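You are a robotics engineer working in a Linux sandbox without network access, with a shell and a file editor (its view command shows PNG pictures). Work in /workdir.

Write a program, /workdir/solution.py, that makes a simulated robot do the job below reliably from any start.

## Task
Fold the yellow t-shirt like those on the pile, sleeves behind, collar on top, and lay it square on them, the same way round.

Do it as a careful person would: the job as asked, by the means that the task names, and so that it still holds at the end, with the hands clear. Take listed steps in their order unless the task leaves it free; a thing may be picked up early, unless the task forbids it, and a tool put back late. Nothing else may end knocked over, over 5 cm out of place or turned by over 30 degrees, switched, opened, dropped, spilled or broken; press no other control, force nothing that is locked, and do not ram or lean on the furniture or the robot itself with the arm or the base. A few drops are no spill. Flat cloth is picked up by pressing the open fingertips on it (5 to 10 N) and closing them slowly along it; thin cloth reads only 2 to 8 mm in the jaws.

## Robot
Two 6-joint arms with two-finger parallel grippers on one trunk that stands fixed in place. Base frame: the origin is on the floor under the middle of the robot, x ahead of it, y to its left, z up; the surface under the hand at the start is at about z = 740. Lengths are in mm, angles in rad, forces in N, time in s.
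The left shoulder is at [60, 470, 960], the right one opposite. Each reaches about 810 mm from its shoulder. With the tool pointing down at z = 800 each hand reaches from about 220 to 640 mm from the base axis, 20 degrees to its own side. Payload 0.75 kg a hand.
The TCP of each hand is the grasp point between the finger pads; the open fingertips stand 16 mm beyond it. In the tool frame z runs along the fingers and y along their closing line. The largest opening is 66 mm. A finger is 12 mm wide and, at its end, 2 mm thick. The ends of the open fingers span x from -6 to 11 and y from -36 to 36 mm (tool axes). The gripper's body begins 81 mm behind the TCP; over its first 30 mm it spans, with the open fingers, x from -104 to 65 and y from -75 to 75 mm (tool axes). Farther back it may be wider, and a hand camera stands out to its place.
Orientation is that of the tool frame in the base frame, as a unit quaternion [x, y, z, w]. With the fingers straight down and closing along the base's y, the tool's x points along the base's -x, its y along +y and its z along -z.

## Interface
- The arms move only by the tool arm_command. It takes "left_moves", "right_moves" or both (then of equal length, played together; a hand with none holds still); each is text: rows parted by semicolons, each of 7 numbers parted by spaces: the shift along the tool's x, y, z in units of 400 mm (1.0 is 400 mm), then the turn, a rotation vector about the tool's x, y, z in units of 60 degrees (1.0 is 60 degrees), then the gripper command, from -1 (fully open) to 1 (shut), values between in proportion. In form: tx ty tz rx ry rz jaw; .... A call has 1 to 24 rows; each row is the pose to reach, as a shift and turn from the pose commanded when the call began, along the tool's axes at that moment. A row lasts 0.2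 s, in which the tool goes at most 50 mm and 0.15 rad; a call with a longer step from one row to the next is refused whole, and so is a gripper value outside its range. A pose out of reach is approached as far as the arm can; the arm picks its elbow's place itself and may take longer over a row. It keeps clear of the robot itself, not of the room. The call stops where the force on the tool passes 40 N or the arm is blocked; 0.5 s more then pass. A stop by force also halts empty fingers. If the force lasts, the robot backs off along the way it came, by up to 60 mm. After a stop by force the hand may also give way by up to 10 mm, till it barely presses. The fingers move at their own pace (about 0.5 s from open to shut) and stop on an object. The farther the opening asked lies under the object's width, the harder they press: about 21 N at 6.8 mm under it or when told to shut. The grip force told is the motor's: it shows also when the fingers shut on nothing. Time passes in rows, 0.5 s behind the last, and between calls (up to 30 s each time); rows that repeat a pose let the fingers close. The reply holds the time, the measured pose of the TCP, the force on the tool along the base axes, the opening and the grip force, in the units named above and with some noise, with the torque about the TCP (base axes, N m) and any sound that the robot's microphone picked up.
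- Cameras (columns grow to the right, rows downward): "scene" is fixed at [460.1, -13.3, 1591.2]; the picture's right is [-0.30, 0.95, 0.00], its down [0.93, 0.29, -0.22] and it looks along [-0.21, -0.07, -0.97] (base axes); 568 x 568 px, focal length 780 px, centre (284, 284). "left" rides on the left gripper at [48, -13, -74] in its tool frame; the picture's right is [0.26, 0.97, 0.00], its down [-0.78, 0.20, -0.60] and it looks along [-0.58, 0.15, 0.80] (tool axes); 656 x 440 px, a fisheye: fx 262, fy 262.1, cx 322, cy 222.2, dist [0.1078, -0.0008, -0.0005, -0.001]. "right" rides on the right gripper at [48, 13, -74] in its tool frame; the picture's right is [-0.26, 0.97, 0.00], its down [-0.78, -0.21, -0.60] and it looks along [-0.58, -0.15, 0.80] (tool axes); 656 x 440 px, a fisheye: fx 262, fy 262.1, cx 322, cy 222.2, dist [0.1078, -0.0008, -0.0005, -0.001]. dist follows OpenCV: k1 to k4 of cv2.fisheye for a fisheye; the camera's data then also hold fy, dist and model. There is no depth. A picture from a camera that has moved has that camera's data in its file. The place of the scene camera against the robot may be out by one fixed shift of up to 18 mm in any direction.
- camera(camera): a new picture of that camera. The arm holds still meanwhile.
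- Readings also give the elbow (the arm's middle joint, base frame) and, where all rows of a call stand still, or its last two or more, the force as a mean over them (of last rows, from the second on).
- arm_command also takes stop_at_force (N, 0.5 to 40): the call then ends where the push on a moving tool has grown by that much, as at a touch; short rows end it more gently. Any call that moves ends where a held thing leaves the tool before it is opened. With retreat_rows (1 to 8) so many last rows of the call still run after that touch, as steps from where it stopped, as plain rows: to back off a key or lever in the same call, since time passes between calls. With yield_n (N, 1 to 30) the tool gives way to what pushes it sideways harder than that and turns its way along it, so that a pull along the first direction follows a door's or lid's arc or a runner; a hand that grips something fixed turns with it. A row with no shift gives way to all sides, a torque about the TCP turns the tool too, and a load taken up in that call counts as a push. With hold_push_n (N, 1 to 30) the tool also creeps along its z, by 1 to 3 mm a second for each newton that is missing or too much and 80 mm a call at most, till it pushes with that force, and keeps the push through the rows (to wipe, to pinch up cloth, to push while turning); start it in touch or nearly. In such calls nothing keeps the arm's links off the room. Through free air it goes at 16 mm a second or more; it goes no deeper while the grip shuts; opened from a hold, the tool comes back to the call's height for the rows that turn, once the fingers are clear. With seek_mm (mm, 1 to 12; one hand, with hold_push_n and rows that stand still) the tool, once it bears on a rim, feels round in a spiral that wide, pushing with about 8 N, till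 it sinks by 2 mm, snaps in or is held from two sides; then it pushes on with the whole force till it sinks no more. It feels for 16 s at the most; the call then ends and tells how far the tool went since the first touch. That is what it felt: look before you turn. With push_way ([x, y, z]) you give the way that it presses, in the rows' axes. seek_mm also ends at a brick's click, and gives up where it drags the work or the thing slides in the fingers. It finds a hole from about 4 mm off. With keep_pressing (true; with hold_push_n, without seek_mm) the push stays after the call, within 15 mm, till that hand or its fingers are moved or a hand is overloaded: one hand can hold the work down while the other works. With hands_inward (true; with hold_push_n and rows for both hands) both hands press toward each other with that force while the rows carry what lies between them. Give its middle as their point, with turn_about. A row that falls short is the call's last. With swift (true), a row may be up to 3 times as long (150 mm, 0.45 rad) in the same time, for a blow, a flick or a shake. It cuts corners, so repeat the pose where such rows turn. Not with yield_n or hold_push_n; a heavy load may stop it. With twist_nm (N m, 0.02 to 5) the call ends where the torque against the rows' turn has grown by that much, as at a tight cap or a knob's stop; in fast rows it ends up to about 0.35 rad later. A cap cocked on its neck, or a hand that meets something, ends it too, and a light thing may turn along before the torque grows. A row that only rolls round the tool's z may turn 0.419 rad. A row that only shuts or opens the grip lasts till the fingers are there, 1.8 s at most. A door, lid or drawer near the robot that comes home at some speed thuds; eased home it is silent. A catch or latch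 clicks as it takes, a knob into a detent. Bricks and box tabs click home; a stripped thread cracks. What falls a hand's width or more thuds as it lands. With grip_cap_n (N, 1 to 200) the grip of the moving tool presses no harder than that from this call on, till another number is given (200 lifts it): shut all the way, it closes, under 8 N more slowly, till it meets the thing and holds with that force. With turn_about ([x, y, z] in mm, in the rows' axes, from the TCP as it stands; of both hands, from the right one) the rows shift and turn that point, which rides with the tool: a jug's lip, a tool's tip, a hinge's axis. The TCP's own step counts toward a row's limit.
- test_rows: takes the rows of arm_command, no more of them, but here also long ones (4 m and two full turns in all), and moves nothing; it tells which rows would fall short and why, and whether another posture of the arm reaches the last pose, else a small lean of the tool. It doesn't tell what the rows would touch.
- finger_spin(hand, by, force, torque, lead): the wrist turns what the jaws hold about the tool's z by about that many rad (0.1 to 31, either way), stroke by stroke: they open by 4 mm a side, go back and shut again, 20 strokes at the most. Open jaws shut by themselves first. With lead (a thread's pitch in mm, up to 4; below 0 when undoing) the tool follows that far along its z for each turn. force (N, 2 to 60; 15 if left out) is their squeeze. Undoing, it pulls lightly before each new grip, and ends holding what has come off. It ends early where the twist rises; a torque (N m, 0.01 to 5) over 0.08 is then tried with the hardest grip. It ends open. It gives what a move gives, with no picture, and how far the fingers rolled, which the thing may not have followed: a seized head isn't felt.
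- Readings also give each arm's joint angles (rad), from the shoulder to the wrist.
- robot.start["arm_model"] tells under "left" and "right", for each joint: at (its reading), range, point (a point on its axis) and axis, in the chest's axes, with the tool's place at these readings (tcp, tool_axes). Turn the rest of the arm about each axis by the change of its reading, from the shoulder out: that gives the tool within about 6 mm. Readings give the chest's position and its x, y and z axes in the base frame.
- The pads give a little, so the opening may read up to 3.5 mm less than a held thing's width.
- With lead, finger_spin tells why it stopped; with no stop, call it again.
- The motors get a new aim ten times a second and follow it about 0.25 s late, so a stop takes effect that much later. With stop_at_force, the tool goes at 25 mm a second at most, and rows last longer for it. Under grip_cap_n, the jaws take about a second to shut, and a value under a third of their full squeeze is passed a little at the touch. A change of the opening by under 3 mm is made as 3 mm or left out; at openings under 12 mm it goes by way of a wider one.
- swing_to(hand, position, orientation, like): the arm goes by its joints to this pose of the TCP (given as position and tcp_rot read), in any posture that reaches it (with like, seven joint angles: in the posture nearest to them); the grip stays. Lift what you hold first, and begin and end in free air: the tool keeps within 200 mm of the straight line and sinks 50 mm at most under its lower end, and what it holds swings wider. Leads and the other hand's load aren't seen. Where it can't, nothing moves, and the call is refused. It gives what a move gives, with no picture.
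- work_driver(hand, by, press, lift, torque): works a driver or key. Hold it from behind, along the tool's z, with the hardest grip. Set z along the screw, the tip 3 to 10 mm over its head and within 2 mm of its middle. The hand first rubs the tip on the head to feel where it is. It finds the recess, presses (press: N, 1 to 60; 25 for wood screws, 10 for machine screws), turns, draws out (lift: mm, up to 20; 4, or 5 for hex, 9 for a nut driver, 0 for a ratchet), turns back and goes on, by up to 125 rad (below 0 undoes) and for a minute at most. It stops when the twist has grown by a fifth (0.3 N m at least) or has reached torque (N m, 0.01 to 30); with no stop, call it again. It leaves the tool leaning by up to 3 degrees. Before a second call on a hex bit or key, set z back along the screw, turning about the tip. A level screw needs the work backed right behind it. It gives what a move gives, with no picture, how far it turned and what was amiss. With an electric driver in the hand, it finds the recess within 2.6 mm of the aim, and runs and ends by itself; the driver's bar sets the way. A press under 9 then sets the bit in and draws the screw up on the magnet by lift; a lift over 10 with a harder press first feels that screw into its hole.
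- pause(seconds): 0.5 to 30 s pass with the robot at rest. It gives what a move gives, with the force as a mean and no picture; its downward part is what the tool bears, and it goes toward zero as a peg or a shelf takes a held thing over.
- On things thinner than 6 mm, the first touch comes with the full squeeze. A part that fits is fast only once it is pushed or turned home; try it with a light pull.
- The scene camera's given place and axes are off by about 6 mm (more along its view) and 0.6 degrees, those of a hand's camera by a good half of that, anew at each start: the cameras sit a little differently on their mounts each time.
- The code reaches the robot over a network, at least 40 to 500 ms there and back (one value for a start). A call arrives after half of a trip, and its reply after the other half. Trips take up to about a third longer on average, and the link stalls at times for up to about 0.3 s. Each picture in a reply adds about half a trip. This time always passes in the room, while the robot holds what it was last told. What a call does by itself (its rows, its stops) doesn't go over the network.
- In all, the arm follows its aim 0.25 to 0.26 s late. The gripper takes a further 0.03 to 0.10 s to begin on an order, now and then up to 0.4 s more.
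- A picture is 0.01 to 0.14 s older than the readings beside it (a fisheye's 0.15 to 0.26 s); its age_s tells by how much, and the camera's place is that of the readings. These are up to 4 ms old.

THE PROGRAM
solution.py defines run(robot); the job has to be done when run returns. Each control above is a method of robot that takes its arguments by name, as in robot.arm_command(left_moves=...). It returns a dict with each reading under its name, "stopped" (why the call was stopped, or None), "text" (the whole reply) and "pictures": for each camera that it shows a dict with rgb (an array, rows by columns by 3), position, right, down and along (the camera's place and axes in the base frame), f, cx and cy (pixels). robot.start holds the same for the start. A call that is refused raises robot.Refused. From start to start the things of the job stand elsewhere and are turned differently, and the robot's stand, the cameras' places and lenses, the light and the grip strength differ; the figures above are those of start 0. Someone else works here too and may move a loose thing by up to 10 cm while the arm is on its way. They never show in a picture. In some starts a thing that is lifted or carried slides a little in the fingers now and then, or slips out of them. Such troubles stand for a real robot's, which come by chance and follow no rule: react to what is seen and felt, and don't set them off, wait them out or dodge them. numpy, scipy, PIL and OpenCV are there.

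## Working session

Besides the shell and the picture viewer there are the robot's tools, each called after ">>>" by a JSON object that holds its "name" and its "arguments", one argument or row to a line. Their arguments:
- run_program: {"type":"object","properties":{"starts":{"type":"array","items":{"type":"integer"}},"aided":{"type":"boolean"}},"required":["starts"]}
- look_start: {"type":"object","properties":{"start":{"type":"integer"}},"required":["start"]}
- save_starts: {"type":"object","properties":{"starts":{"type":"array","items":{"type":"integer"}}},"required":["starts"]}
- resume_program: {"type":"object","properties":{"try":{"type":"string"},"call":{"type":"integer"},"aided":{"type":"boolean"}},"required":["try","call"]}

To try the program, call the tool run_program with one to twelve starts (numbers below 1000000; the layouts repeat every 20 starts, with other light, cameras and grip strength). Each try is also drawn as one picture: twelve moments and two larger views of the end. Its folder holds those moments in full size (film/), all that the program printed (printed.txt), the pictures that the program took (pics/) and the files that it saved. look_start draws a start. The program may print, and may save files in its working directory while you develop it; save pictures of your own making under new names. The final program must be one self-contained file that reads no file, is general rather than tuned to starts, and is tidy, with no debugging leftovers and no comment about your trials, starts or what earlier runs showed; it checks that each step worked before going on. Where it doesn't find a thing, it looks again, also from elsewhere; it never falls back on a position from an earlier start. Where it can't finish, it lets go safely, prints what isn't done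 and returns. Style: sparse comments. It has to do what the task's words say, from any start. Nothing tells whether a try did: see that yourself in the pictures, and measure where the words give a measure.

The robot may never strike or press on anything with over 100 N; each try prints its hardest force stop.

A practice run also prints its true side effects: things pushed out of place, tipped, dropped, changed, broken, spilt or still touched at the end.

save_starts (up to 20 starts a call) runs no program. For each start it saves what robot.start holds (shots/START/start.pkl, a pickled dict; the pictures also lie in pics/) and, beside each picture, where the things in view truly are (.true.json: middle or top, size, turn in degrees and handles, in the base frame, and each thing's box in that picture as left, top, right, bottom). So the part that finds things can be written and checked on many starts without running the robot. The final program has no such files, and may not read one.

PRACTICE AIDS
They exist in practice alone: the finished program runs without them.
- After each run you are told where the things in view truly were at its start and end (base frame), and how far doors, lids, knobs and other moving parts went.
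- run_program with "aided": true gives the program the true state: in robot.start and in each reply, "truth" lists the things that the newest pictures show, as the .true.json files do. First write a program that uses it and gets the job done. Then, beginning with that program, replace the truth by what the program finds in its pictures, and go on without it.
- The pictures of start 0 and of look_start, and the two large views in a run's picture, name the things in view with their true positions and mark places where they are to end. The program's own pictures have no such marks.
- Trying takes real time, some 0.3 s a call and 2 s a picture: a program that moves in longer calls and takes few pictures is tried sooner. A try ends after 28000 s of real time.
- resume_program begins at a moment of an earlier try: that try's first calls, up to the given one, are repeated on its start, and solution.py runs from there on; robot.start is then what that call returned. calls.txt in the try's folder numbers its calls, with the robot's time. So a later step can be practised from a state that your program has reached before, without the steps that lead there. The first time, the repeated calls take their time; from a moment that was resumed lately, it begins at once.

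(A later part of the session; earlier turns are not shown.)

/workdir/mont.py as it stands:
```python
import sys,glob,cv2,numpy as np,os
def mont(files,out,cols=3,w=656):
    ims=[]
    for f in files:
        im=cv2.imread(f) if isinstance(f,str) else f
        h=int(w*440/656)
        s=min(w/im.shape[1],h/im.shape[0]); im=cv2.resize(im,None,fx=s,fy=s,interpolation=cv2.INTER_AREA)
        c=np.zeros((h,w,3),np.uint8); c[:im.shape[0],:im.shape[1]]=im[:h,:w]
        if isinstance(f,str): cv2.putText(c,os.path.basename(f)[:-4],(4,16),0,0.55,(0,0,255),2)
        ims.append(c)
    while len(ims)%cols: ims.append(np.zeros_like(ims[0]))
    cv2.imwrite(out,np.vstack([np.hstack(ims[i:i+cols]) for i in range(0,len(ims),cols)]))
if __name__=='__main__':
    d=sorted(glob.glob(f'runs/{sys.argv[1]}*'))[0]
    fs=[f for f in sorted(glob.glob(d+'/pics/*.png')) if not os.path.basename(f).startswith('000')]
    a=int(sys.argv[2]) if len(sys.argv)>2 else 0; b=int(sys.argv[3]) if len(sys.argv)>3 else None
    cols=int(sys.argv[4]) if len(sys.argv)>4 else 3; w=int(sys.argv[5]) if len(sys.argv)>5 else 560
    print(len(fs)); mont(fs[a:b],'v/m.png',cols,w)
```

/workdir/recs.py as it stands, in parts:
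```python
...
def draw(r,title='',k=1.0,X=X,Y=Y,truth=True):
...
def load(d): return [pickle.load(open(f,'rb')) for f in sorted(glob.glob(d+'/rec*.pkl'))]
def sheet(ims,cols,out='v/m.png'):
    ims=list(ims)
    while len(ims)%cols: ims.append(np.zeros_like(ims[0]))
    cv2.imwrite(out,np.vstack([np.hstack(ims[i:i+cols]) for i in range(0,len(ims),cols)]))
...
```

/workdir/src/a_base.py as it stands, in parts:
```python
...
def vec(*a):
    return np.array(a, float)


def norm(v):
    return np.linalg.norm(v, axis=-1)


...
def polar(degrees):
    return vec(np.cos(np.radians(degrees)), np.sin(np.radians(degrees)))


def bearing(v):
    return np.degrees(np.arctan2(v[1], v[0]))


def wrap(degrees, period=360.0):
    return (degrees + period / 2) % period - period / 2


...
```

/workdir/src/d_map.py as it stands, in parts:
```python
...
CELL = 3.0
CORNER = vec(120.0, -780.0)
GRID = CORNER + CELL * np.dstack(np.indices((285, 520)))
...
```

View /workdir/v/m.png

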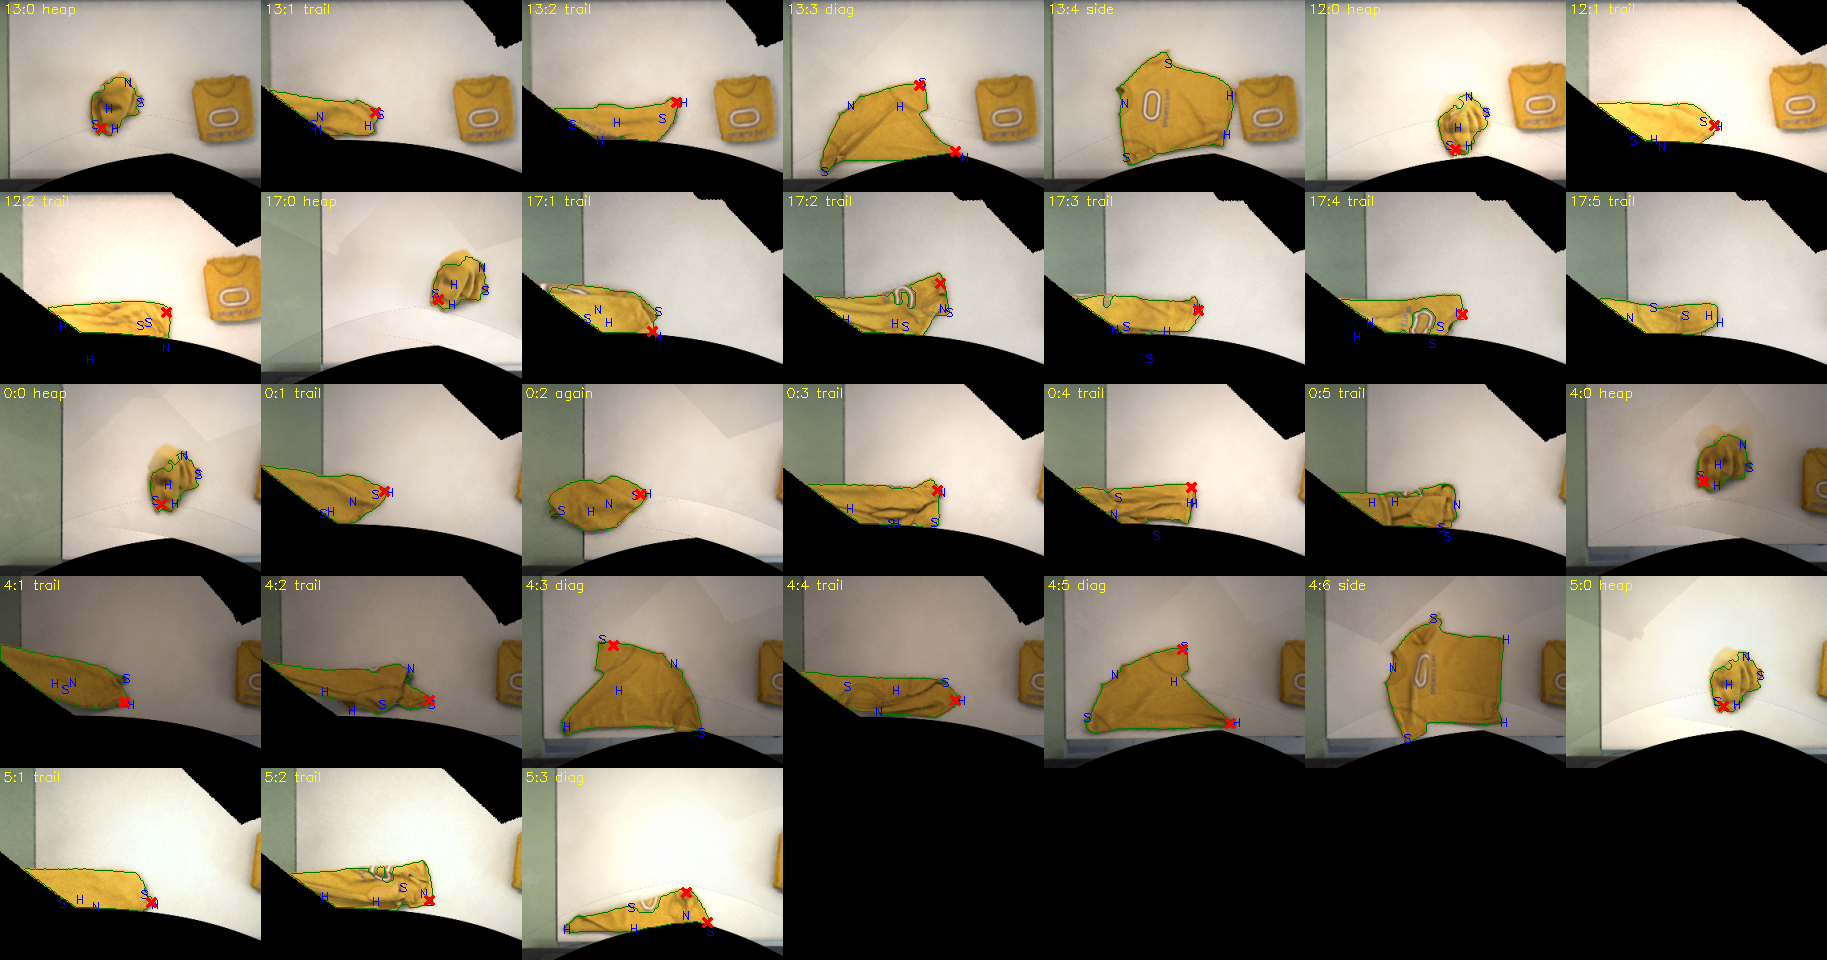

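```bash
cd /workdir; python3 recs.py 009 10,1,3,7,18,9 all 7 0.8; grep -H -E 'ODD' runs/009_start*/log.txt | cut -c10-260 | head -30; for s in 13 12 17 0 4 5 10 1 3 7 18 9; do echo $s $(grep -E '^opening|^reach|taut' runs/009_start$s/log.txt | sed -E 's/.*(taut [0-9]+).*/\1/; s/ right.*//' | tr '\n' ' '); done
```

```text
41
start1/log.txt:   ODD stopped in row 3 (left hand): the held thing left the tool; the commanded pose is now the measured one {'stopped in row 3 (left hand)': 'the held thing left the tool; the commanded pose is now the measured one'}
start1/log.txt:   ODD None {'left hand out of reach, approached as far as the arm can': "row 4 (row 4: the arm would meet the robot's body; short by 5.0 mm and 0.0 rad)"}
start1/log.txt:   ODD None {'left hand out of reach, approached as far as the arm can': "row 1 (row 1: the arm would meet the robot's body; short by 11.0 mm and 0.017 rad)"}
start12/log.txt:   ODD None {'left hand out of reach, approached as far as the arm can': "row 2 (row 2: the arm would meet the robot's body; short by 13.0 mm and 0.0 rad)"}
start12/log.txt:   ODD None {'left hand out of reach, approached as far as the arm can': "row 1 (row 1: the arm would meet the robot's body; short by 22.0 mm and 0.017 rad)", 'right hand out of reach, approached as far as the arm can': "row 1 (row 1: 
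start3/log.txt:   ODD None {'left hand out of reach, approached as far as the arm can': 'row 12 (row 12: the arm would meet the other arm; short by 35.0 mm and 0.07 rad)', 'right hand out of reach, approached as far as the arm can': 'row 12 (row 12: t
start3/log.txt:   ODD None {'left hand out of reach, approached as far as the arm can': 'row 1 (row 1: the arm would meet the other arm; short by 37.0 mm and 0.017 rad)'}
start5/log.txt:   ODD None {'left hand out of reach, approached as far as the arm can': 'row 8 (row 8: the arm would meet the other arm; short by 22.0 mm and 0.07 rad)'}
start5/log.txt:   ODD None {'right hand out of reach, approached as far as the arm can': 'row 4 (row 4: the arm would meet the other arm; short by 7.0 mm and 0.0 rad)'}
13 opening 44.0 reach 258 reach 412 taut 534 taut 394
12 opening 44.0 reach 339 reach 408 taut 555
17 opening 44.0 reach 270 reach 389 reach 356 reach 366 reach 330
0 opening 66.0 reach 248 reach 365 reach 339 reach 332
4 opening 66.0 reach 247 reach 407 taut 561 reach 425 taut 546 taut 400
5 opening 44.0 reach 343 reach 404 taut 586 taut 117
10 opening 44.0 reach 307 reach 327 reach 333 reach 395 reach 361
1 opening 44.0 reach 317 reach 388 reach 365 reach 415 taut 601
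3 opening 44.0 reach 315 reach 373 reach 419 taut 565 reach 376 reach 299 reach 351 reach 413 taut 524
7 opening 66.0 reach 303 reach 398 reach 323 reach 327 reach 337
18 opening 44.0 reach 221 reach 432 taut 555 reach 276 reach 421 taut 569 taut 388
9 opening 44.0 reach 243 reach 330 reach 341 reach 353 reach 335
```

View /workdir/v/m.png

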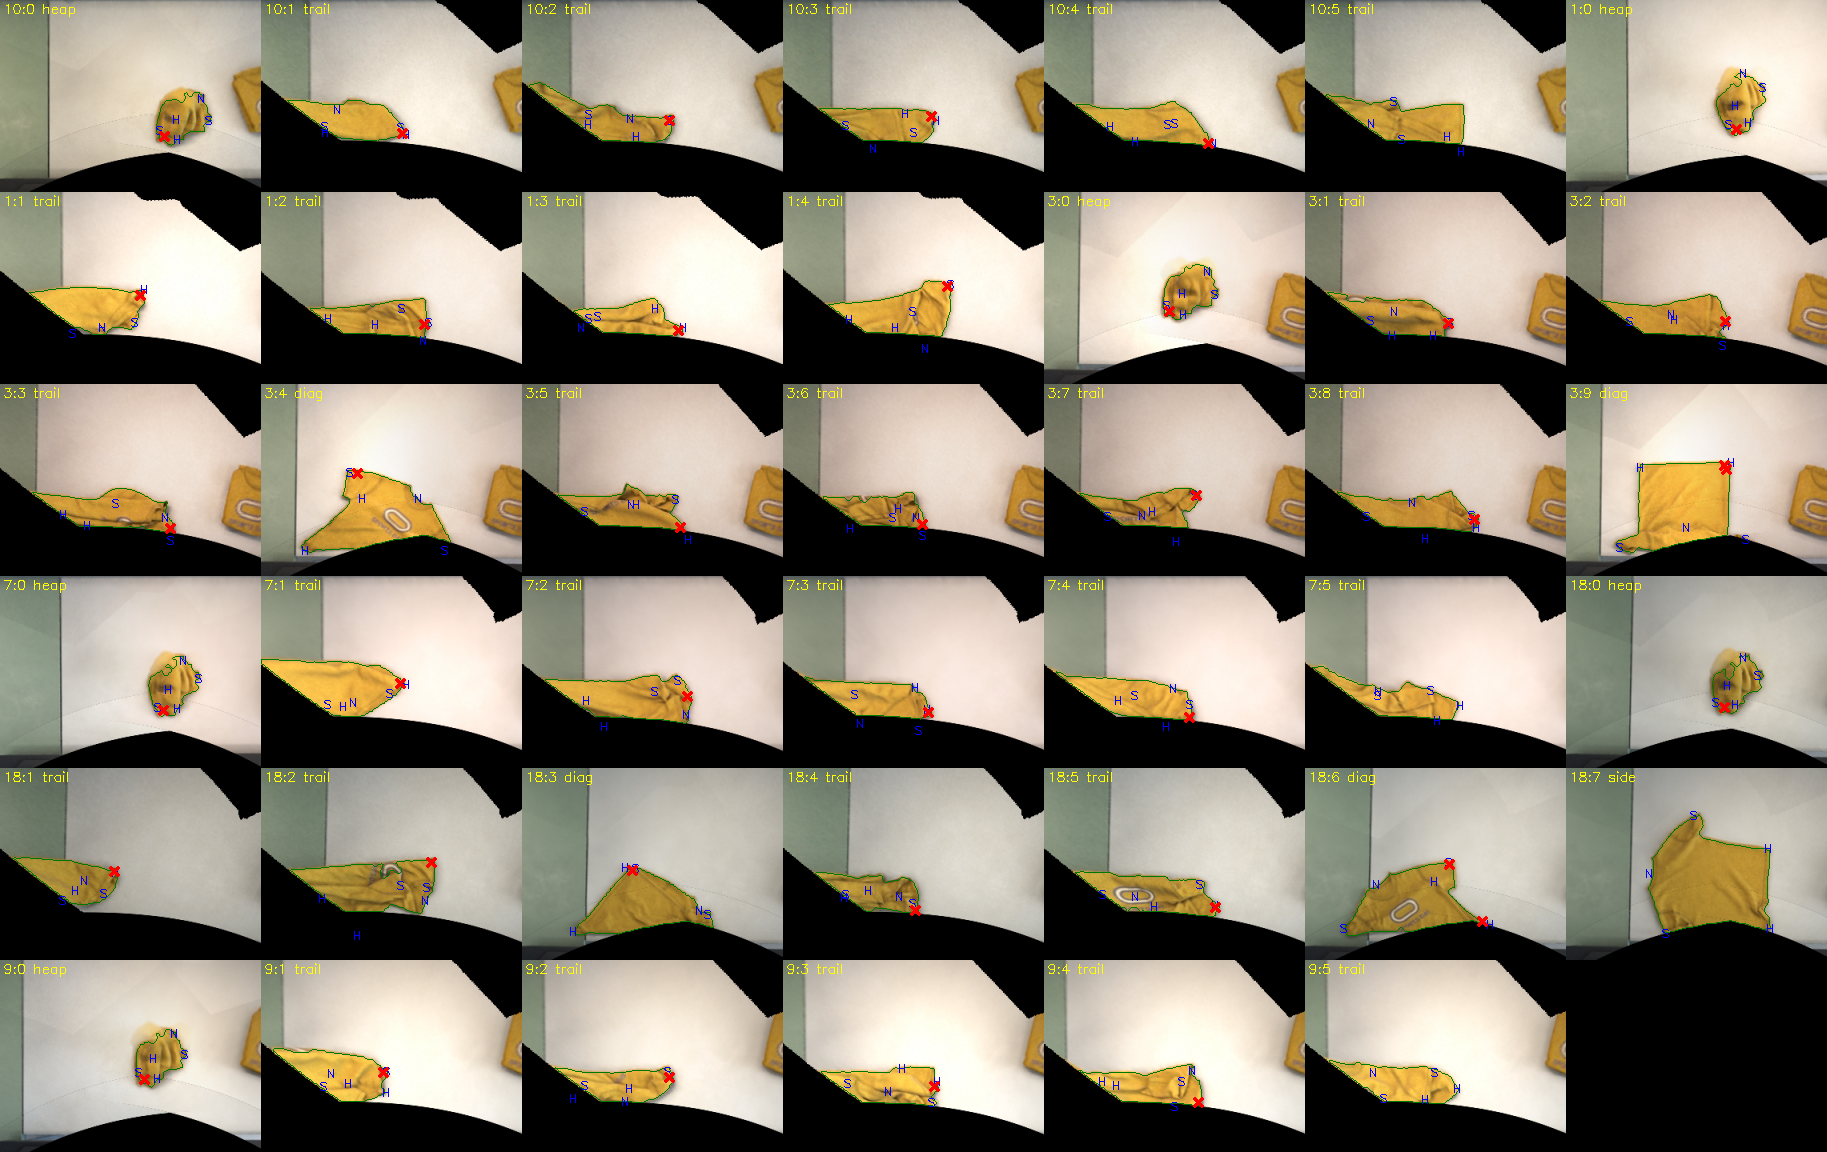

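```bash
cd /workdir; cut -c1-170 runs/009_start4/log.txt | sed -n 1,75p
```

```text
edges [ 246.  946.  564. -571.] [0.02 0.08] 56
blob [ 463. -340.  206.  228.   86.] 0.93
blob [536.  58. 177. 195.  90.] 0.74
opening 66.0 right -70.0
[30.8 64s] look 0 heap area 29 | l [ 267  302 1237] d[-3  2  2] F[ -5   4 -10] w0.0 | r [ 268 -131 1233] d[-2  0 -1] F[0 0 0] w0.0
     own [[467, 81, 742], [545, 80, 741], [535, -43, 741], [504, 142, 743]] neck [621, -17, 742] open 0.17 top 868.0
[35.2 73s] down | l [485 124 745] d[ 5 -6 19] F[-4  3 16] w65.5 | r [ 296 -542 1132] d[-4 -2  2] F[0 1 5] w0.0
     own [[469, 79, 741], [545, 79, 741], [535, -43, 741], [506, 141, 740]] neck [621, -17, 742] open 0.17 top 861.0
[38.8 111s] pinched | l [489 125 746] d[ 9 -4 19] F[-5  5 15] w8.9 | r [ 295 -542 1131] d[-4 -2  1] F[0 1 4] w0.0
     own [[470, 83, 742], [547, 78, 741], [535, -43, 741], [495, 122, 740]] neck [621, -17, 742] open 0.16 top 861.0
[39.8 128s] lifted | l [477 134 769] d[ -3   4 -20] F[ 8 -5 -4] w8.7 | r [ 295 -542 1131] d[-4 -2  1] F[0 0 3] w0.0
     own [[467, 83, 742], [543, 81, 742], [535, -43, 741], [480, 129, 756]] neck [626, -8, 742] open 0.16 top 861.0
[44.6 204s] hang | l [ 418 -110 1326] d[ 3  0 -7] F[-5 10 -7] w8.7 | r [ 296 -542 1130] d[-4 -2  0] F[-1  1  2] w0.0
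     own [[419, -92, 1205], [412, -185, 1020], [468, -146, 1006], [417, -130, 1324]] neck [442, -130, 1151] open 0.1 top 1355.0
[49.8 269s] look 1 trail area 67 | l [416 410 937] d[ 1  0 -2] F[ 8 -2  1] w8.6 | r [ 279 -204 1239] d[-1 -4  4] F[ -4  -7 -11] w0.0
     own [[446, 444, 797], [365, 157, 744], [462, 173, 741], [422, 402, 927]] neck [449, 373, 753] open 0.21 top 972.0
reach 247
[57.2 324s] down | l [380 173 742] d[ 7 -6 16] F[ 0  1 20] w65.5 | r [ 298 -542 1130] d[-2 -2  0] F[0 0 5] w0.0
     own [[432, 443, 741], [361, 159, 744], [458, 173, 741], [429, 475, 777]] neck [456, 365, 750] open 0.26 top 833.0
[60.8 360s] pinched | l [384 174 743] d[10 -4 16] F[ 3  2 19] w3.8 | r [ 298 -542 1129] d[-2 -2 -1] F[0 1 4] w0.0
     own [[430, 440, 741], [378, 177, 745], [457, 172, 741], [422, 471, 773]] neck [456, 362, 751] open 0.27 top 828.0
[61.7 373s] lifted | l [370 183 776] d[ -3   4 -14] F[ 0  0 -4] w3.6 | r [ 298 -542 1128] d[-2 -2 -1] F[-1  1  3] w0.0
     own [[430, 440, 741], [364, 185, 778], [456, 171, 741], [422, 471, 773]] neck [456, 362, 751] open 0.27 top 828.0
[67.2 439s] hang | l [ 418 -110 1330] d[ 2  0 -3] F[-7 14 -9] w3.6 | r [ 298 -542 1127] d[-2 -2 -2] F[-1  1  2] w0.0
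     own [[481, -139, 1034], [409, -119, 1318], [448, -190, 1004], [462, -138, 819]] neck [407, -52, 888] open 0.11 top 1343.0
[72.4 480s] look 2 trail area 66 | l [417 409 935] d[ 1 -1 -4] F[ 8 -1  1] w3.6 | r [ 278 -205 1239] d[-3 -5  4] F[-1 -3 -4] w0.0
     own [[345, 308, 742], [413, 408, 937], [366, 192, 741], [367, 8, 743]] neck [502, 86, 748] open 0.28 top 955.0
reach 407
[76.3 515s] down | l [416 409 935] d[ 1 -1 -5] F[7 1 0] w3.6 | r [384  19 740] d[ 2  3 13] F[3 4 9] w65.7
     own [[345, 308, 742], [413, 409, 936], [366, 192, 741], [369, 6, 741]] neck [502, 86, 748] open 0.28 top 955.0
[88.7 603s] pinched | l [416 409 935] d[ 0  0 -5] F[ 4 -1  0] w3.6 | r [381  24 740] d[-1  8 13] F[1 4 9] w4.8
     own [[345, 308, 742], [412, 409, 936], [366, 192, 741], [372, 9, 750]] neck [503, 86, 748] open 0.27 top 955.0
[89.7 611s] lifted | l [415 409 935] d[ 0  0 -5] F[3 0 0] w3.6 | r [377  10 767] d[ -4  -6 -23] F[-2 -2 -5] w4.2
     own [[345, 308, 742], [412, 409, 936], [365, 189, 741], [369, -5, 779]] neck [505, 87, 748] open 0.27 top 955.0
[92.1 632s] up | l [ 471  346 1129] d[ 0  3 -1] F[-10   3  -9] w3.6 | r [ 472  -67 1113] d[  2   4 -16] F[9 8 5] w4.2
     own [[442, 192, 879], [467, 343, 1132], [426, 49, 998], [462, -87, 1115]] neck [530, -39, 937] open 0.21 top 1152.0
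   sep 443 lag 5 3.6 4.2
   sep 473 lag 4 3.6 4.2
   sep 503 lag 6 3.6 4.2
   sep 533 lag 7 3.6 4.2
   sep 563 lag 11 3.8 4.4
   sep 593 lag 16 3.8 4.2
[96.9 684s] taut 561 | l [ 474  515 1118] d[  3  -8 -12] F[-4 -7 -7] w3.8 | r [ 468  -62 1115] d[ -2   8 -14] F[ 5 10  2] w4.2
     own [[438, 276, 952], [472, 513, 1122], [510, 355, 816], [459, -80, 1120]] neck [468, 96, 910] open 0.2 top 1139.0
[103.9 746s] laid | l [303 477 751] d[ 7 -3  5] F[ 2 -2  4] w3.6 | r [300 -69 741] d[ 4  2 -4] F[ 7 11 -1] w4.0
     own [[417, 276, 742], [300, 478, 754], [609, 346, 741], [293, -80, 754]] neck [520, 74, 745] open 0.66 top 771.0
[111.4 781s] look 3 diag area 118 | l [ 267  301 1237] d[-3  1  2] F[ -5   3 -10] w0.0 | r [ 269 -130 1233] d[-1  1 -2] F[1 5 5] w0.0
     own [[418, 283, 742], [282, 480, 763], [609, 346, 741], [262, -27, 746]] neck [520, 79, 742] open 0.68 top 763.0
[116.1 791s] down | l [591 299 741] d[ 4 -5 15] F[ 0  0 15] w65.9 | r [ 297 -540 1129] d[-3  0  0] F[0 0 5] w0.0
     own [[418, 283, 742], [282, 480, 763], [615, 345, 741], [262, -27, 746]] neck [520, 79, 742] open 0.68 top 763.0
[124.3 894s] pinched | l [592 299 742] d[ 5 -5 15] F[-5  1 13] w4.4 | r [ 297 -540 1128] d[-3  0 -2] F[0 1 3] w0.0
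     own [[420, 285, 742], [282, 481, 763], [608, 312, 741], [289, -33, 746]] neck [537, 102, 745] open 0.66 top 765.0
[125.3 915s] lifted | l [578 304 764] d[ -8   0 -26] F[ 0  1 -4] w4.0 | r [ 297 -540 1128] d[-3  0 -2] F[-1  0  2] w0.0
     own [[419, 285, 742], [282, 481, 763], [591, 309, 744], [290, -33, 746]] neck [537, 105, 748] open 0.65 top 788.0
[130.5 1028s] hang | l [ 418 -111 1331] d[ 2 -1 -2] F[-6 12 -8] w4.2 | r [ 297 -540 1127] d[-2  0 -3] F[-1  1  1] w0.0
     own [[379, -171, 793], [484, -88, 941], [439, -125, 1325], [417, -178, 868]] neck [347, -154, 1139] open 0.08 top 1339.0
[135.8 1066s] look 4 trail area 66 | l [414 408 933] d[-1 -2 -7] F[ 9 -1  0] w4.0 | r [ 277 -204 1237] d[-3 -5  2] F[ -4  -9 -13] w0.0
     own [[381, -24, 754], [419, 223, 741], [433, 406, 911], [450, 39, 751]] neck [339, 289, 800] open 0.29 top 955.0
reach 425
[139.7 1092s] down | l [414 408 933] d[-1 -2 -7] F[ 7 -1  0] w4.0 | r [384   3 740] d[ 4  5 14] F[1 2 8] w65.7
     own [[380, -25, 753], [419, 223, 741], [432, 406, 911], [450, 39, 751]] neck [339, 289, 800] open 0.29 top 955.0
[143.1 1114s] pinched | l [414 408 933] d[-2 -1 -7] F[ 6 -1  0] w4.0 | r [381   7 741] d[ 1  9 14] F[ 5  9 11] w3.8
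     own [[373, -14, 754], [419, 223, 741], [432, 406, 911], [452, 39, 751]] neck [338, 285, 804] open 0.28 top 955.0
[144.0 1122s] lifted | l [413 408 933] d[-2 -1 -7] F[ 5 -1 -1] w4.2 | r [377  -6 771] d[ -3  -4 -19] F[ 2  2 -4] w3.6
     own [[369, -27, 785], [418, 218, 741], [432, 406, 911], [459, 35, 751]] neck [339, 275, 811] open 0.28 top 955.0
[146.4 1145s] up | l [ 469  362 1130] d[-2  2  1] F[-12   4 -10] w4.2 | r [ 473  -67 1109] d[  4   4 -20] F[ 1  1 -3] w3.6
     own [[463, -93, 1112], [464, 105, 878], [485, 361, 1107], [525, 64, 805]] neck [502, 313, 933] open 0.21 top 1153.0
   sep 460 lag 6 4.2 3.6
   sep 490 lag 6 4.2 3.6
   sep 520 lag 7 4.2 3.6
   sep 550 lag 11 4.4 3.6
   sep 580 lag 17 4.8 3.6
[150.5 1179s] taut 546 | l [ 474  501 1118] d[  3  -8 -12] F[-1 -6 -4] w4.8 | r [ 469  -62 1113] d[ -1   9 -16] F[-1  5 -4] w3.6
     own [[460, -88, 1115], [446, 176, 947], [488, 496, 1094], [498, 123, 859]] neck [480, 389, 952] open 0.15 top 1139.0
[157.7 1240s] laid | l [302 462 751] d[ 6 -3  6] F[3 0 4] w3.4 | r [299 -70 743] d[ 3  0 -3] F[ 6 11 -1] w3.6
```

```bash
cd /workdir; for s in 17 10 7 9; do echo == $s; grep -A1 -E ' hang| trail' runs/009_start$s/log.txt | grep -v '^--' | cut -c1-130 | sed -E 's/\| r .*//'; done | head -90
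```

```text
== 17
[56.9 242s] hang | l [ 383 -119 1312] d[  4  -9 -20] F[-1  2 -5] w8.2 
     own [[381, -106, 1102], [338, -174, 971], [402, -145, 973], [374, -141, 1306]] neck [396, -127, 1134] open 0.11 top 1344.0
[62.3 294s] look 1 trail area 49 | l [380 410 939] d[1 0 0] F[ 6 -1  2] w8.2 
     own [[357, 324, 742], [306, 140, 742], [398, 135, 748], [372, 401, 922]] neck [408, 365, 748] open 0.26 top 964.0
[79.9 453s] hang | l [ 378 -109 1329] d[-1  1 -3] F[-3  8 -6] w3.9 
     own [[373, -111, 1022], [368, -116, 1317], [348, -132, 989], [338, -54, 799]] neck [408, -138, 879] open 0.13 top 1345.0
[85.4 503s] look 2 trail area 61 | l [379 408 938] d[ 0 -2 -1] F[ 7 -1  2] w3.5 
     own [[356, 228, 750], [368, 413, 936], [342, 187, 745], [397, 22, 742]] neck [412, 49, 755] open 0.36 top 953.0
[102.4 627s] hang | l [ 384 -120 1308] d[  5 -10 -23] F[ 0  2 -5] w3.1 
     own [[338, -135, 883], [443, -109, 788], [334, -129, 957], [398, -192, 1247]] neck [363, -149, 1235] open 0.11 top 1325.0
[107.8 672s] look 3 trail area 48 | l [380 409 939] d[ 1 -1 -1] F[ 7 -2  2] w3.1 
     own [[325, 187, 741], [410, 74, 751], [224, 251, 750], [345, 338, 885]] neck [331, 384, 896] open 0.3 top 954.0
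[125.4 802s] hang | l [ 382 -118 1312] d[  3  -8 -19] F[ 1  1 -4] w4.3 
     own [[325, -176, 1116], [355, -136, 1297], [353, -175, 910], [403, -59, 826]] neck [389, -149, 848] open 0.11 top 1327.0
[130.8 892s] look 4 trail area 42 | l [379 408 939] d[ 0 -2 -1] F[ 8 -2  2] w4.3 
     own [[304, 455, 758], [358, 404, 936], [281, 169, 743], [345, 138, 741]] neck [395, 72, 749] open 0.32 top 959.0
[149.1 1064s] hang | l [ 382 -116 1313] d[  3  -7 -18] F[-1  3 -5] w2.7 
     own [[353, -112, 840], [418, -82, 802], [357, -190, 990], [422, -173, 1102]] neck [363, -137, 1272] open 0.1 top 1329.0
[154.5 1108s] look 5 trail area 39 | l [379 408 940] d[ 0 -1  0] F[ 7 -2  1] w2.7 
     own [[359, 72, 752], [384, 114, 742], [383, 199, 775], [413, 320, 751]] neck [376, 407, 920] open 0.25 top 951.0
== 10
[61.7 287s] hang | l [ 385 -116 1315] d[  3  -6 -17] F[ 1 -1 -2] w7.3 
     own [[353, -94, 1099], [388, -197, 972], [423, -125, 966], [390, -130, 1303]] neck [390, -94, 1122] open 0.1 top 1342.0
[67.3 371s] look 1 trail area 43 | l [381 409 938] d[-1 -1 -1] F[ 6 -1  2] w7.0 
     own [[350, 407, 747], [342, 103, 743], [371, 124, 741], [372, 407, 915]] neck [438, 363, 742] open 0.22 top 953.0
[86.7 538s] hang | l [ 382 -111 1325] d[ 0 -1 -7] F[-2  6 -5] w4.4 
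     own [[370, -170, 1012], [381, -115, 1334], [414, -133, 1317], [370, -73, 817]] neck [397, -183, 1049] open 0.1 top 1341.0
[92.2 583s] look 2 trail area 47 | l [382 408 940] d[ 0 -2  0] F[ 5 -2  2] w4.4 
     own [[334, 221, 781], [382, 400, 937], [417, 397, 927], [395, 92, 741]] neck [403, 244, 761] open 0.27 top 955.0
[116.3 769s] hang | l [ 384 -115 1319] d[  2  -5 -13] F[ 5 -8  5] w4.2 
     own [[450, -87, 967], [393, -92, 788], [328, -109, 835], [380, -115, 1318]] neck [325, -185, 1082] open 0.11 top 1341.0
[121.7 845s] look 3 trail area 42 | l [382 409 939] d[ 0  0 -1] F[ 6 -1  2] w4.2 
     own [[423, 190, 777], [396, 75, 742], [352, 158, 741], [376, 412, 937]] neck [289, 312, 756] open 0.29 top 956.0
[146.1 1088s] hang | l [ 383 -115 1319] d[  1  -5 -12] F[ 1 -1 -1] w3.1 
     own [[353, -192, 1032], [378, -122, 1323], [413, -111, 960], [415, -1, 812]] neck [356, -203, 845] open 0.14 top 1340.0
[151.7 1124s] look 4 trail area 50 | l [382 408 938] d[ 0 -2 -2] F[ 6 -1  2] w3.1 
     own [[318, 308, 774], [374, 401, 933], [384, 158, 779], [379, 183, 741]] neck [311, 16, 759] open 0.29 top 958.0
[176.7 1240s] hang | l [ 385 -116 1317] d[  3  -5 -15] F[ 0  1 -3] w3.4 
     own [[369, -193, 850], [325, -83, 855], [441, -115, 1090], [450, -167, 1118]] neck [376, -104, 1331] open 0.1 top 1333.0
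[182.1 1268s] look 5 trail area 57 | l [381 408 939] d[-1 -2 -1] F[ 6 -2  2] w3.4 
     own [[280, 64, 745], [336, 116, 741], [467, 316, 751], [324, 286, 784]] neck [383, 401, 952] open 0.35 top 958.0
== 7
[60.0 236s] hang | l [ 388 -114 1313] d[  6  -4 -19] F[  7 -13   8] w6.5 
     own [[358, -158, 1112], [441, -172, 950], [437, -101, 934], [369, -126, 1312]] neck [377, -175, 1112] open 0.11 top 1339.0
[65.5 288s] look 1 trail area 73 | l [382 407 939] d[ 0 -3 -1] F[ 5 -1  0] w6.5 
     own [[360, 341, 742], [440, 104, 744], [406, 164, 741], [364, 397, 929]] neck [373, 303, 742] open 0.25 top 960.0
[88.7 457s] hang | l [ 386 -114 1318] d[  3  -4 -14] F[ 4 -7  4] w3.5 
     own [[370, -192, 999], [373, -111, 1317], [440, -123, 956], [423, -54, 771]] neck [373, -177, 852] open 0.12 top 1322.0
[94.2 505s] look 2 trail area 67 | l [384 409 942] d[2 0 2] F[ 4 -1  3] w3.5 
     own [[283, 340, 742], [380, 408, 948], [414, 148, 760], [454, 64, 741]] neck [328, 32, 760] open 0.34 top 958.0
[113.4 634s] hang | l [ 387 -116 1313] d[  4  -6 -18] F[ 1 -1 -2] w4.2 
     own [[419, -198, 932], [348, -65, 791], [324, -165, 909], [421, -150, 1280]] neck [319, -154, 1161] open 0.11 top 1329.0
[118.9 681s] look 3 trail area 45 | l [382 409 942] d[-1 -1  2] F[ 5 -1  1] w4.2 
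     own [[429, 152, 742], [346, 107, 750], [268, 137, 741], [403, 378, 895]] neck [293, 361, 831] open 0.26 top 964.0
[138.6 889s] hang | l [ 383 -107 1334] d[1 3 2] F[-5 11 -8] w4.0 
     own [[440, -155, 1025], [392, -143, 1325], [316, -69, 1088], [374, -133, 837]] neck [388, -37, 981] open 0.1 top 1346.0
[144.1 996s] look 4 trail area 52 | l [382 408 939] d[ 0 -2 -1] F[ 5 -2  2] w4.0 
     own [[283, 192, 765], [381, 370, 911], [399, 309, 741], [366, 100, 741]] neck [425, 166, 743] open 0.24 top 966.0
[168.1 1149s] hang | l [ 383 -108 1331] d[ 1  2 -1] F[-4  9 -7] w5.0 
     own [[355, -174, 952], [353, -73, 817], [459, -102, 995], [402, -127, 1345]] neck [451, -120, 1252] open 0.1 top 1351.0
[173.7 1184s] look 5 trail area 45 | l [384 408 939] d[ 2 -2 -1] F[ 4 -2  1] w5.0 
     own [[306, 154, 762], [361, 67, 742], [419, 175, 760], [398, 376, 919]] neck [416, 373, 834] open 0.3 top 973.0
== 9
[45.6 199s] hang | l [ 376 -118 1313] d[  3  -9 -19] F[ 1 -1 -2] w6.9 
     own [[403, -130, 1140], [418, -162, 1003], [433, -125, 997], [391, -126, 1307]] neck [406, -99, 1139] open 0.1 top 1350.0
[50.9 256s] look 1 trail area 51 | l [373 410 938] d[ 1  0 -2] F[ 7 -2  1] w6.9 
     own [[383, 322, 748], [351, 178, 754], [429, 176, 741], [375, 413, 918]] neck [421, 386, 742] open 0.24 top 965.0
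[72.6 491s] hang | l [ 373 -116 1320] d[  1  -6 -11] F[-1  2 -2] w4.0 
     own [[307, -103, 963], [348, -87, 1242], [383, -112, 1323], [419, -90, 827]] neck [413, -176, 1073] open 0.09 top 1331.0
[77.8 589s] look 2 trail area 39 | l [373 409 936] d[ 1 -1 -3] F[ 7 -2  1] w4.0 
     own [[365, 248, 742], [330, 456, 887], [377, 412, 933], [431, 100, 749]] neck [316, 262, 750] open 0.26 top 945.0
[99.8 778s] hang | l [ 376 -118 1312] d[  3  -8 -20] F[  5 -10   6] w3.9 
     own [[431, -61, 959], [399, -85, 780], [337, -177, 834], [386, -105, 1324]] neck [421, -164, 1089] open 0.11 top 1336.0
[105.0 846s] look 3 trail area 46 | l [372 407 939] d[ 0 -4 -1] F[ 7 -2  2] w3.9 
     own [[440, 203, 756], [392, 71, 742], [314, 88, 741], [383, 405, 946]] neck [353, 255, 807] open 0.29 top 962.0
[127.3 1118s] hang | l [ 374 -119 1311] d[  1  -9 -20] F[ 2 -3  1] w3.7 
     own [[438, -78, 1118], [398, -160, 1281], [410, -194, 934], [267, -119, 851]] neck [439, -59, 864] open 0.11 top 1329.0
[132.5 1161s] look 4 trail area 45 | l [373 406 938] d[ 1 -4 -1] F[ 8 -2  3] w3.7 
     own [[391, 431, 742], [378, 379, 903], [393, 131, 767], [297, 156, 745]] neck [432, 95, 742] open 0.33 top 948.0
[151.2 1240s] hang | l [ 375 -116 1317] d[  2  -7 -15] F[-2  4 -4] w3.8 
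     own [[337, -140, 893], [354, -141, 812], [434, -65, 971], [407, -163, 1196]] neck [385, -72, 1251] open 0.11 top 1343.0
[156.4 1264s] look 5 trail area 48 | l [373 407 938] d[ 1 -3 -2] F[ 8 -1  1] w3.8 
     own [[323, 197, 743], [365, 78, 742], [426, 161, 766], [327, 352, 851]] neck [426, 395, 861] open 0.27 top 958.0
```

```bash
cd /workdir; python3 - <<'EOF'
from recs import *
ims=[]
for s,i in ((4,6),(18,7),(13,4),(3,9),(4,5),(3,4)):
    r=load(f'runs/009_start{s}')[i]; r['marks']=[]
    ims.append(draw(r,str(s),2.5,X=(180,780),Y=(-160,560)))
sheet(ims,3)
EOF
```

```text
(no output)
```

View /workdir/v/m.png

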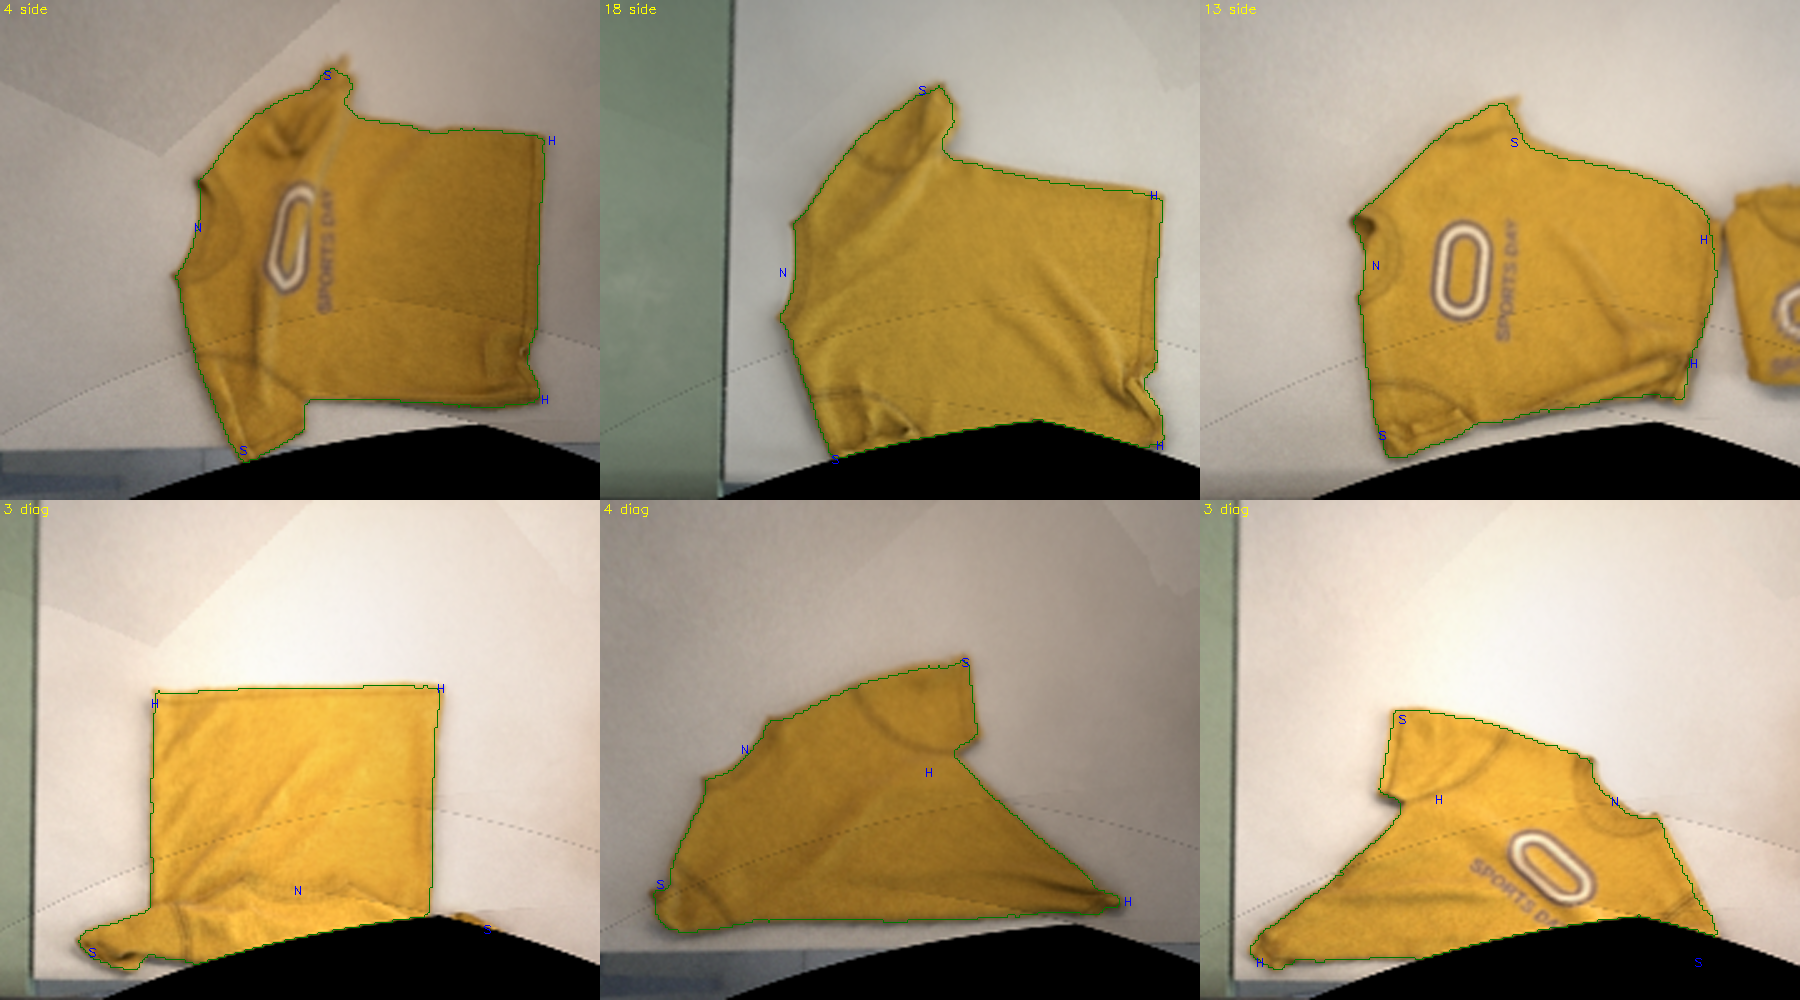

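```bash
cd /workdir; cat > src/e_shape.py <<'EOF'


# ---------------------------------------------------------------- the shirt's shape

# Half of the outline in the shirt's own axes: across from the middle, up from the hem.
HALF = np.array([(0, 0), (171, 0), (171, 265), (204, 259), (265, 331), (201, 381), (154, 412), (70, 448), (54, 464), (25, 456), (0, 454)], float)
MIDDLE = vec(0.0, 230.0)


def along(polygon, step):
    """Evenly spaced points round a closed polygon."""
    ring = np.vstack([polygon, polygon[:1]])
    run = np.r_[0.0, np.cumsum(norm(np.diff(ring, axis=0)))]
    return np.stack([np.interp(np.arange(0.0, run[-1], step), run, ring[:, k]) for k in (0, 1)], 1)


class Field:
    """Signed distance from a mask's rim, negative inside."""

    def __init__(self, mask, corner, cell):
        out, inside = ndimage.distance_transform_edt(~mask), ndimage.distance_transform_edt(mask)
        self.d = ndimage.gaussian_filter(np.where(mask, 0.5 - inside, out - 0.5) * cell, 0.7)
        self.corner, self.cell = corner, cell

    def __call__(self, pts):
        return ndimage.map_coordinates(self.d, np.moveaxis((pts - self.corner) / self.cell, -1, 0), order=1, mode='nearest')


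POLYGON = np.vstack([HALF, HALF[-2:0:-1] * (-1, 1)])
OUTLINE = along(POLYGON, 12.0)
SHIRT = Field(cv2.fillPoly(np.zeros((700, 700), np.uint8), [np.int32((POLYGON[:, ::-1] + (470, 700)) * 4)], 1, shift=3) > 0, vec(-700, -470), 2.0)


def frame(degrees):
    return np.array([polar(degrees), polar(degrees + 90)])


def rim(mask, step=10.0):
    contour = max(cv2.findContours(mask.astype(np.uint8), cv2.RETR_EXTERNAL, cv2.CHAIN_APPROX_NONE)[0], key=len)
    return along(CORNER + CELL * contour[:, 0, ::-1], step)


class Lie:
    """The shirt lying flat but for one straight fold.

    The fold runs at the angle slant in the shirt's own axes, offset from its middle. On the table it runs
    through origin at the bearing angle, with all the cloth to its left.
    """

    def __init__(self, slant, offset, angle, *origin):
        self.numbers = vec(slant, offset, angle, *origin)
        self.own, self.axes, self.offset, self.origin = frame(slant), frame(angle), offset, vec(*origin)

    def depth(self, own):
        """How far own points lie from the fold; negative on the flap."""
        return (own - MIDDLE) @ self.own[1] + self.offset

    def place(self, own):
        return self.origin + np.stack([(own - MIDDLE) @ self.own[0], np.abs(self.depth(own))], -1) @ self.axes

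    def layers(self, pts):
        """Distances of table points from the main part, from the flap and from the fold."""
        u, w = np.moveaxis((pts - self.origin) @ self.axes.T, -1, 0)
        return *(SHIRT(MIDDLE + np.stack([u, side * w - self.offset], -1) @ self.own) for side in (1, -1)), w

    def distance(self, pts):
        main, flap, w = self.layers(pts)
        return np.maximum(np.minimum(main, flap), -w)


def fit_lie(mask):
    """The lie that best explains a mask, and the share of the area that it leaves unexplained."""
    field, edge = Field(mask, CORNER, CELL), rim(mask)
    strip = np.dstack(np.meshgrid(np.arange(-340.0, 341, 12), np.arange(6.0, 580, 12))).reshape(-1, 2)
    if not LIES:
        for slant in np.arange(0.0, 360.0, 6.0):
            for offset in np.arange(0.0, 12 - ((POLYGON - MIDDLE) @ polar(slant + 90)).min(), 12.0):
                shift = strip[Lie(slant, offset, 0, 0, 0).distance(strip) < 0, 0].mean()
                LIES.append((slant, offset, shift, Lie(slant, offset, 0, -shift, 0).distance(strip) < 0))
    shapes = np.float32([lie[3] for lie in LIES])
    hull = cv2.approxPolyDP(cv2.convexHull(np.float32(edge)), 12.0, True)[:, 0].astype(float)
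    sides, centre, guesses = np.roll(hull, -1, 0) - hull, GRID[mask].mean(0), []
    for k in np.argsort(-norm(sides))[:3]:
        axes = frame(bearing(sides[k]))
        origin = centre + (np.percentile((edge - centre) @ axes[1], 4)) * axes[1]
        wrong = np.abs(shapes - np.float32(field(origin + strip @ axes) < 0)).sum(1)
        guesses += [(wrong[i], vec(*LIES[i][:2], bearing(sides[k]), *(origin - LIES[i][2] * axes[0]))) for i in np.argsort(wrong)[:25]]
    starts = []
    for _, x in sorted(guesses, key=lambda g: g[0]):
        if len(starts) < 8 and all(abs(wrap(x[0] - s[0])) > 13 or abs(wrap(x[2] - s[2])) > 13 or abs(x[1] - s[1]) > 40 for s in starts):
            starts.append(x)

    def misses(x):
        lie = Lie(*x)
        return np.r_[lie.distance(edge), np.maximum(field(lie.place(OUTLINE)), 0.0)]

    fits = [Lie(*optimize.least_squares(misses, x, loss='soft_l1', f_scale=5.0, x_scale=(1, 4, 1, 4, 4), max_nfev=25).x) for x in starts]
    wrong = [((lie.distance(GRID[::2, ::2]) < 0) != mask[::2, ::2]).sum() / mask[::2, ::2].sum() for lie in fits]
    return fits[int(np.argmin(wrong))], min(wrong)


LIES = []
EOF
cat > t2.py <<'EOF'
from tools import *
import recs,time
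ims=[]
for d in sorted(glob.glob('runs/009_*')):
    for i,r in enumerate(recs.load(d)):
        if r['tag'] in('diag','side'):
            t=time.time(); lie,w=fit_lie(r['mask']); print(d,i,lie.numbers.round(),round(w,3),round(time.time()-t,2))
            r['marks']=[lie.place(OUTLINE)]
            ims.append(recs.draw(r,f"{d.split('start')[-1]}:{i} {w:.2f}",1.4))
recs.sheet(ims,4)
EOF
python3 t2.py
```

```text
runs/009_start13 3 [319.  44. -89. 238. 246.] 0.112 3.11
runs/009_start13 4 [293. 108. -74. 292. 117.] 0.149 0.41
runs/009_start18 3 [129.  -4. -94. 204. 182.] 0.343 0.48
runs/009_start18 6 [217. -18. -88. 225. 231.] 0.231 0.48
runs/009_start18 7 [280. 144. -87. 256. 105.] 0.098 0.33
runs/009_start3 4 [ 50.  30. -85. 240. 208.] 0.133 0.53
runs/009_start3 9 [200.  56. -72. 265. 188.] 0.109 0.57
runs/009_start4 3 [ 42.  70. -90. 277. 235.] 0.054 0.43
runs/009_start4 5 [314.  42. -88. 275. 220.] 0.045 0.44
runs/009_start4 6 [363. 198.  -4. 450. -87.] 0.108 0.38
runs/009_start5 3 [ 90.   1.  93. 431. 231.] 1.309 0.55
```

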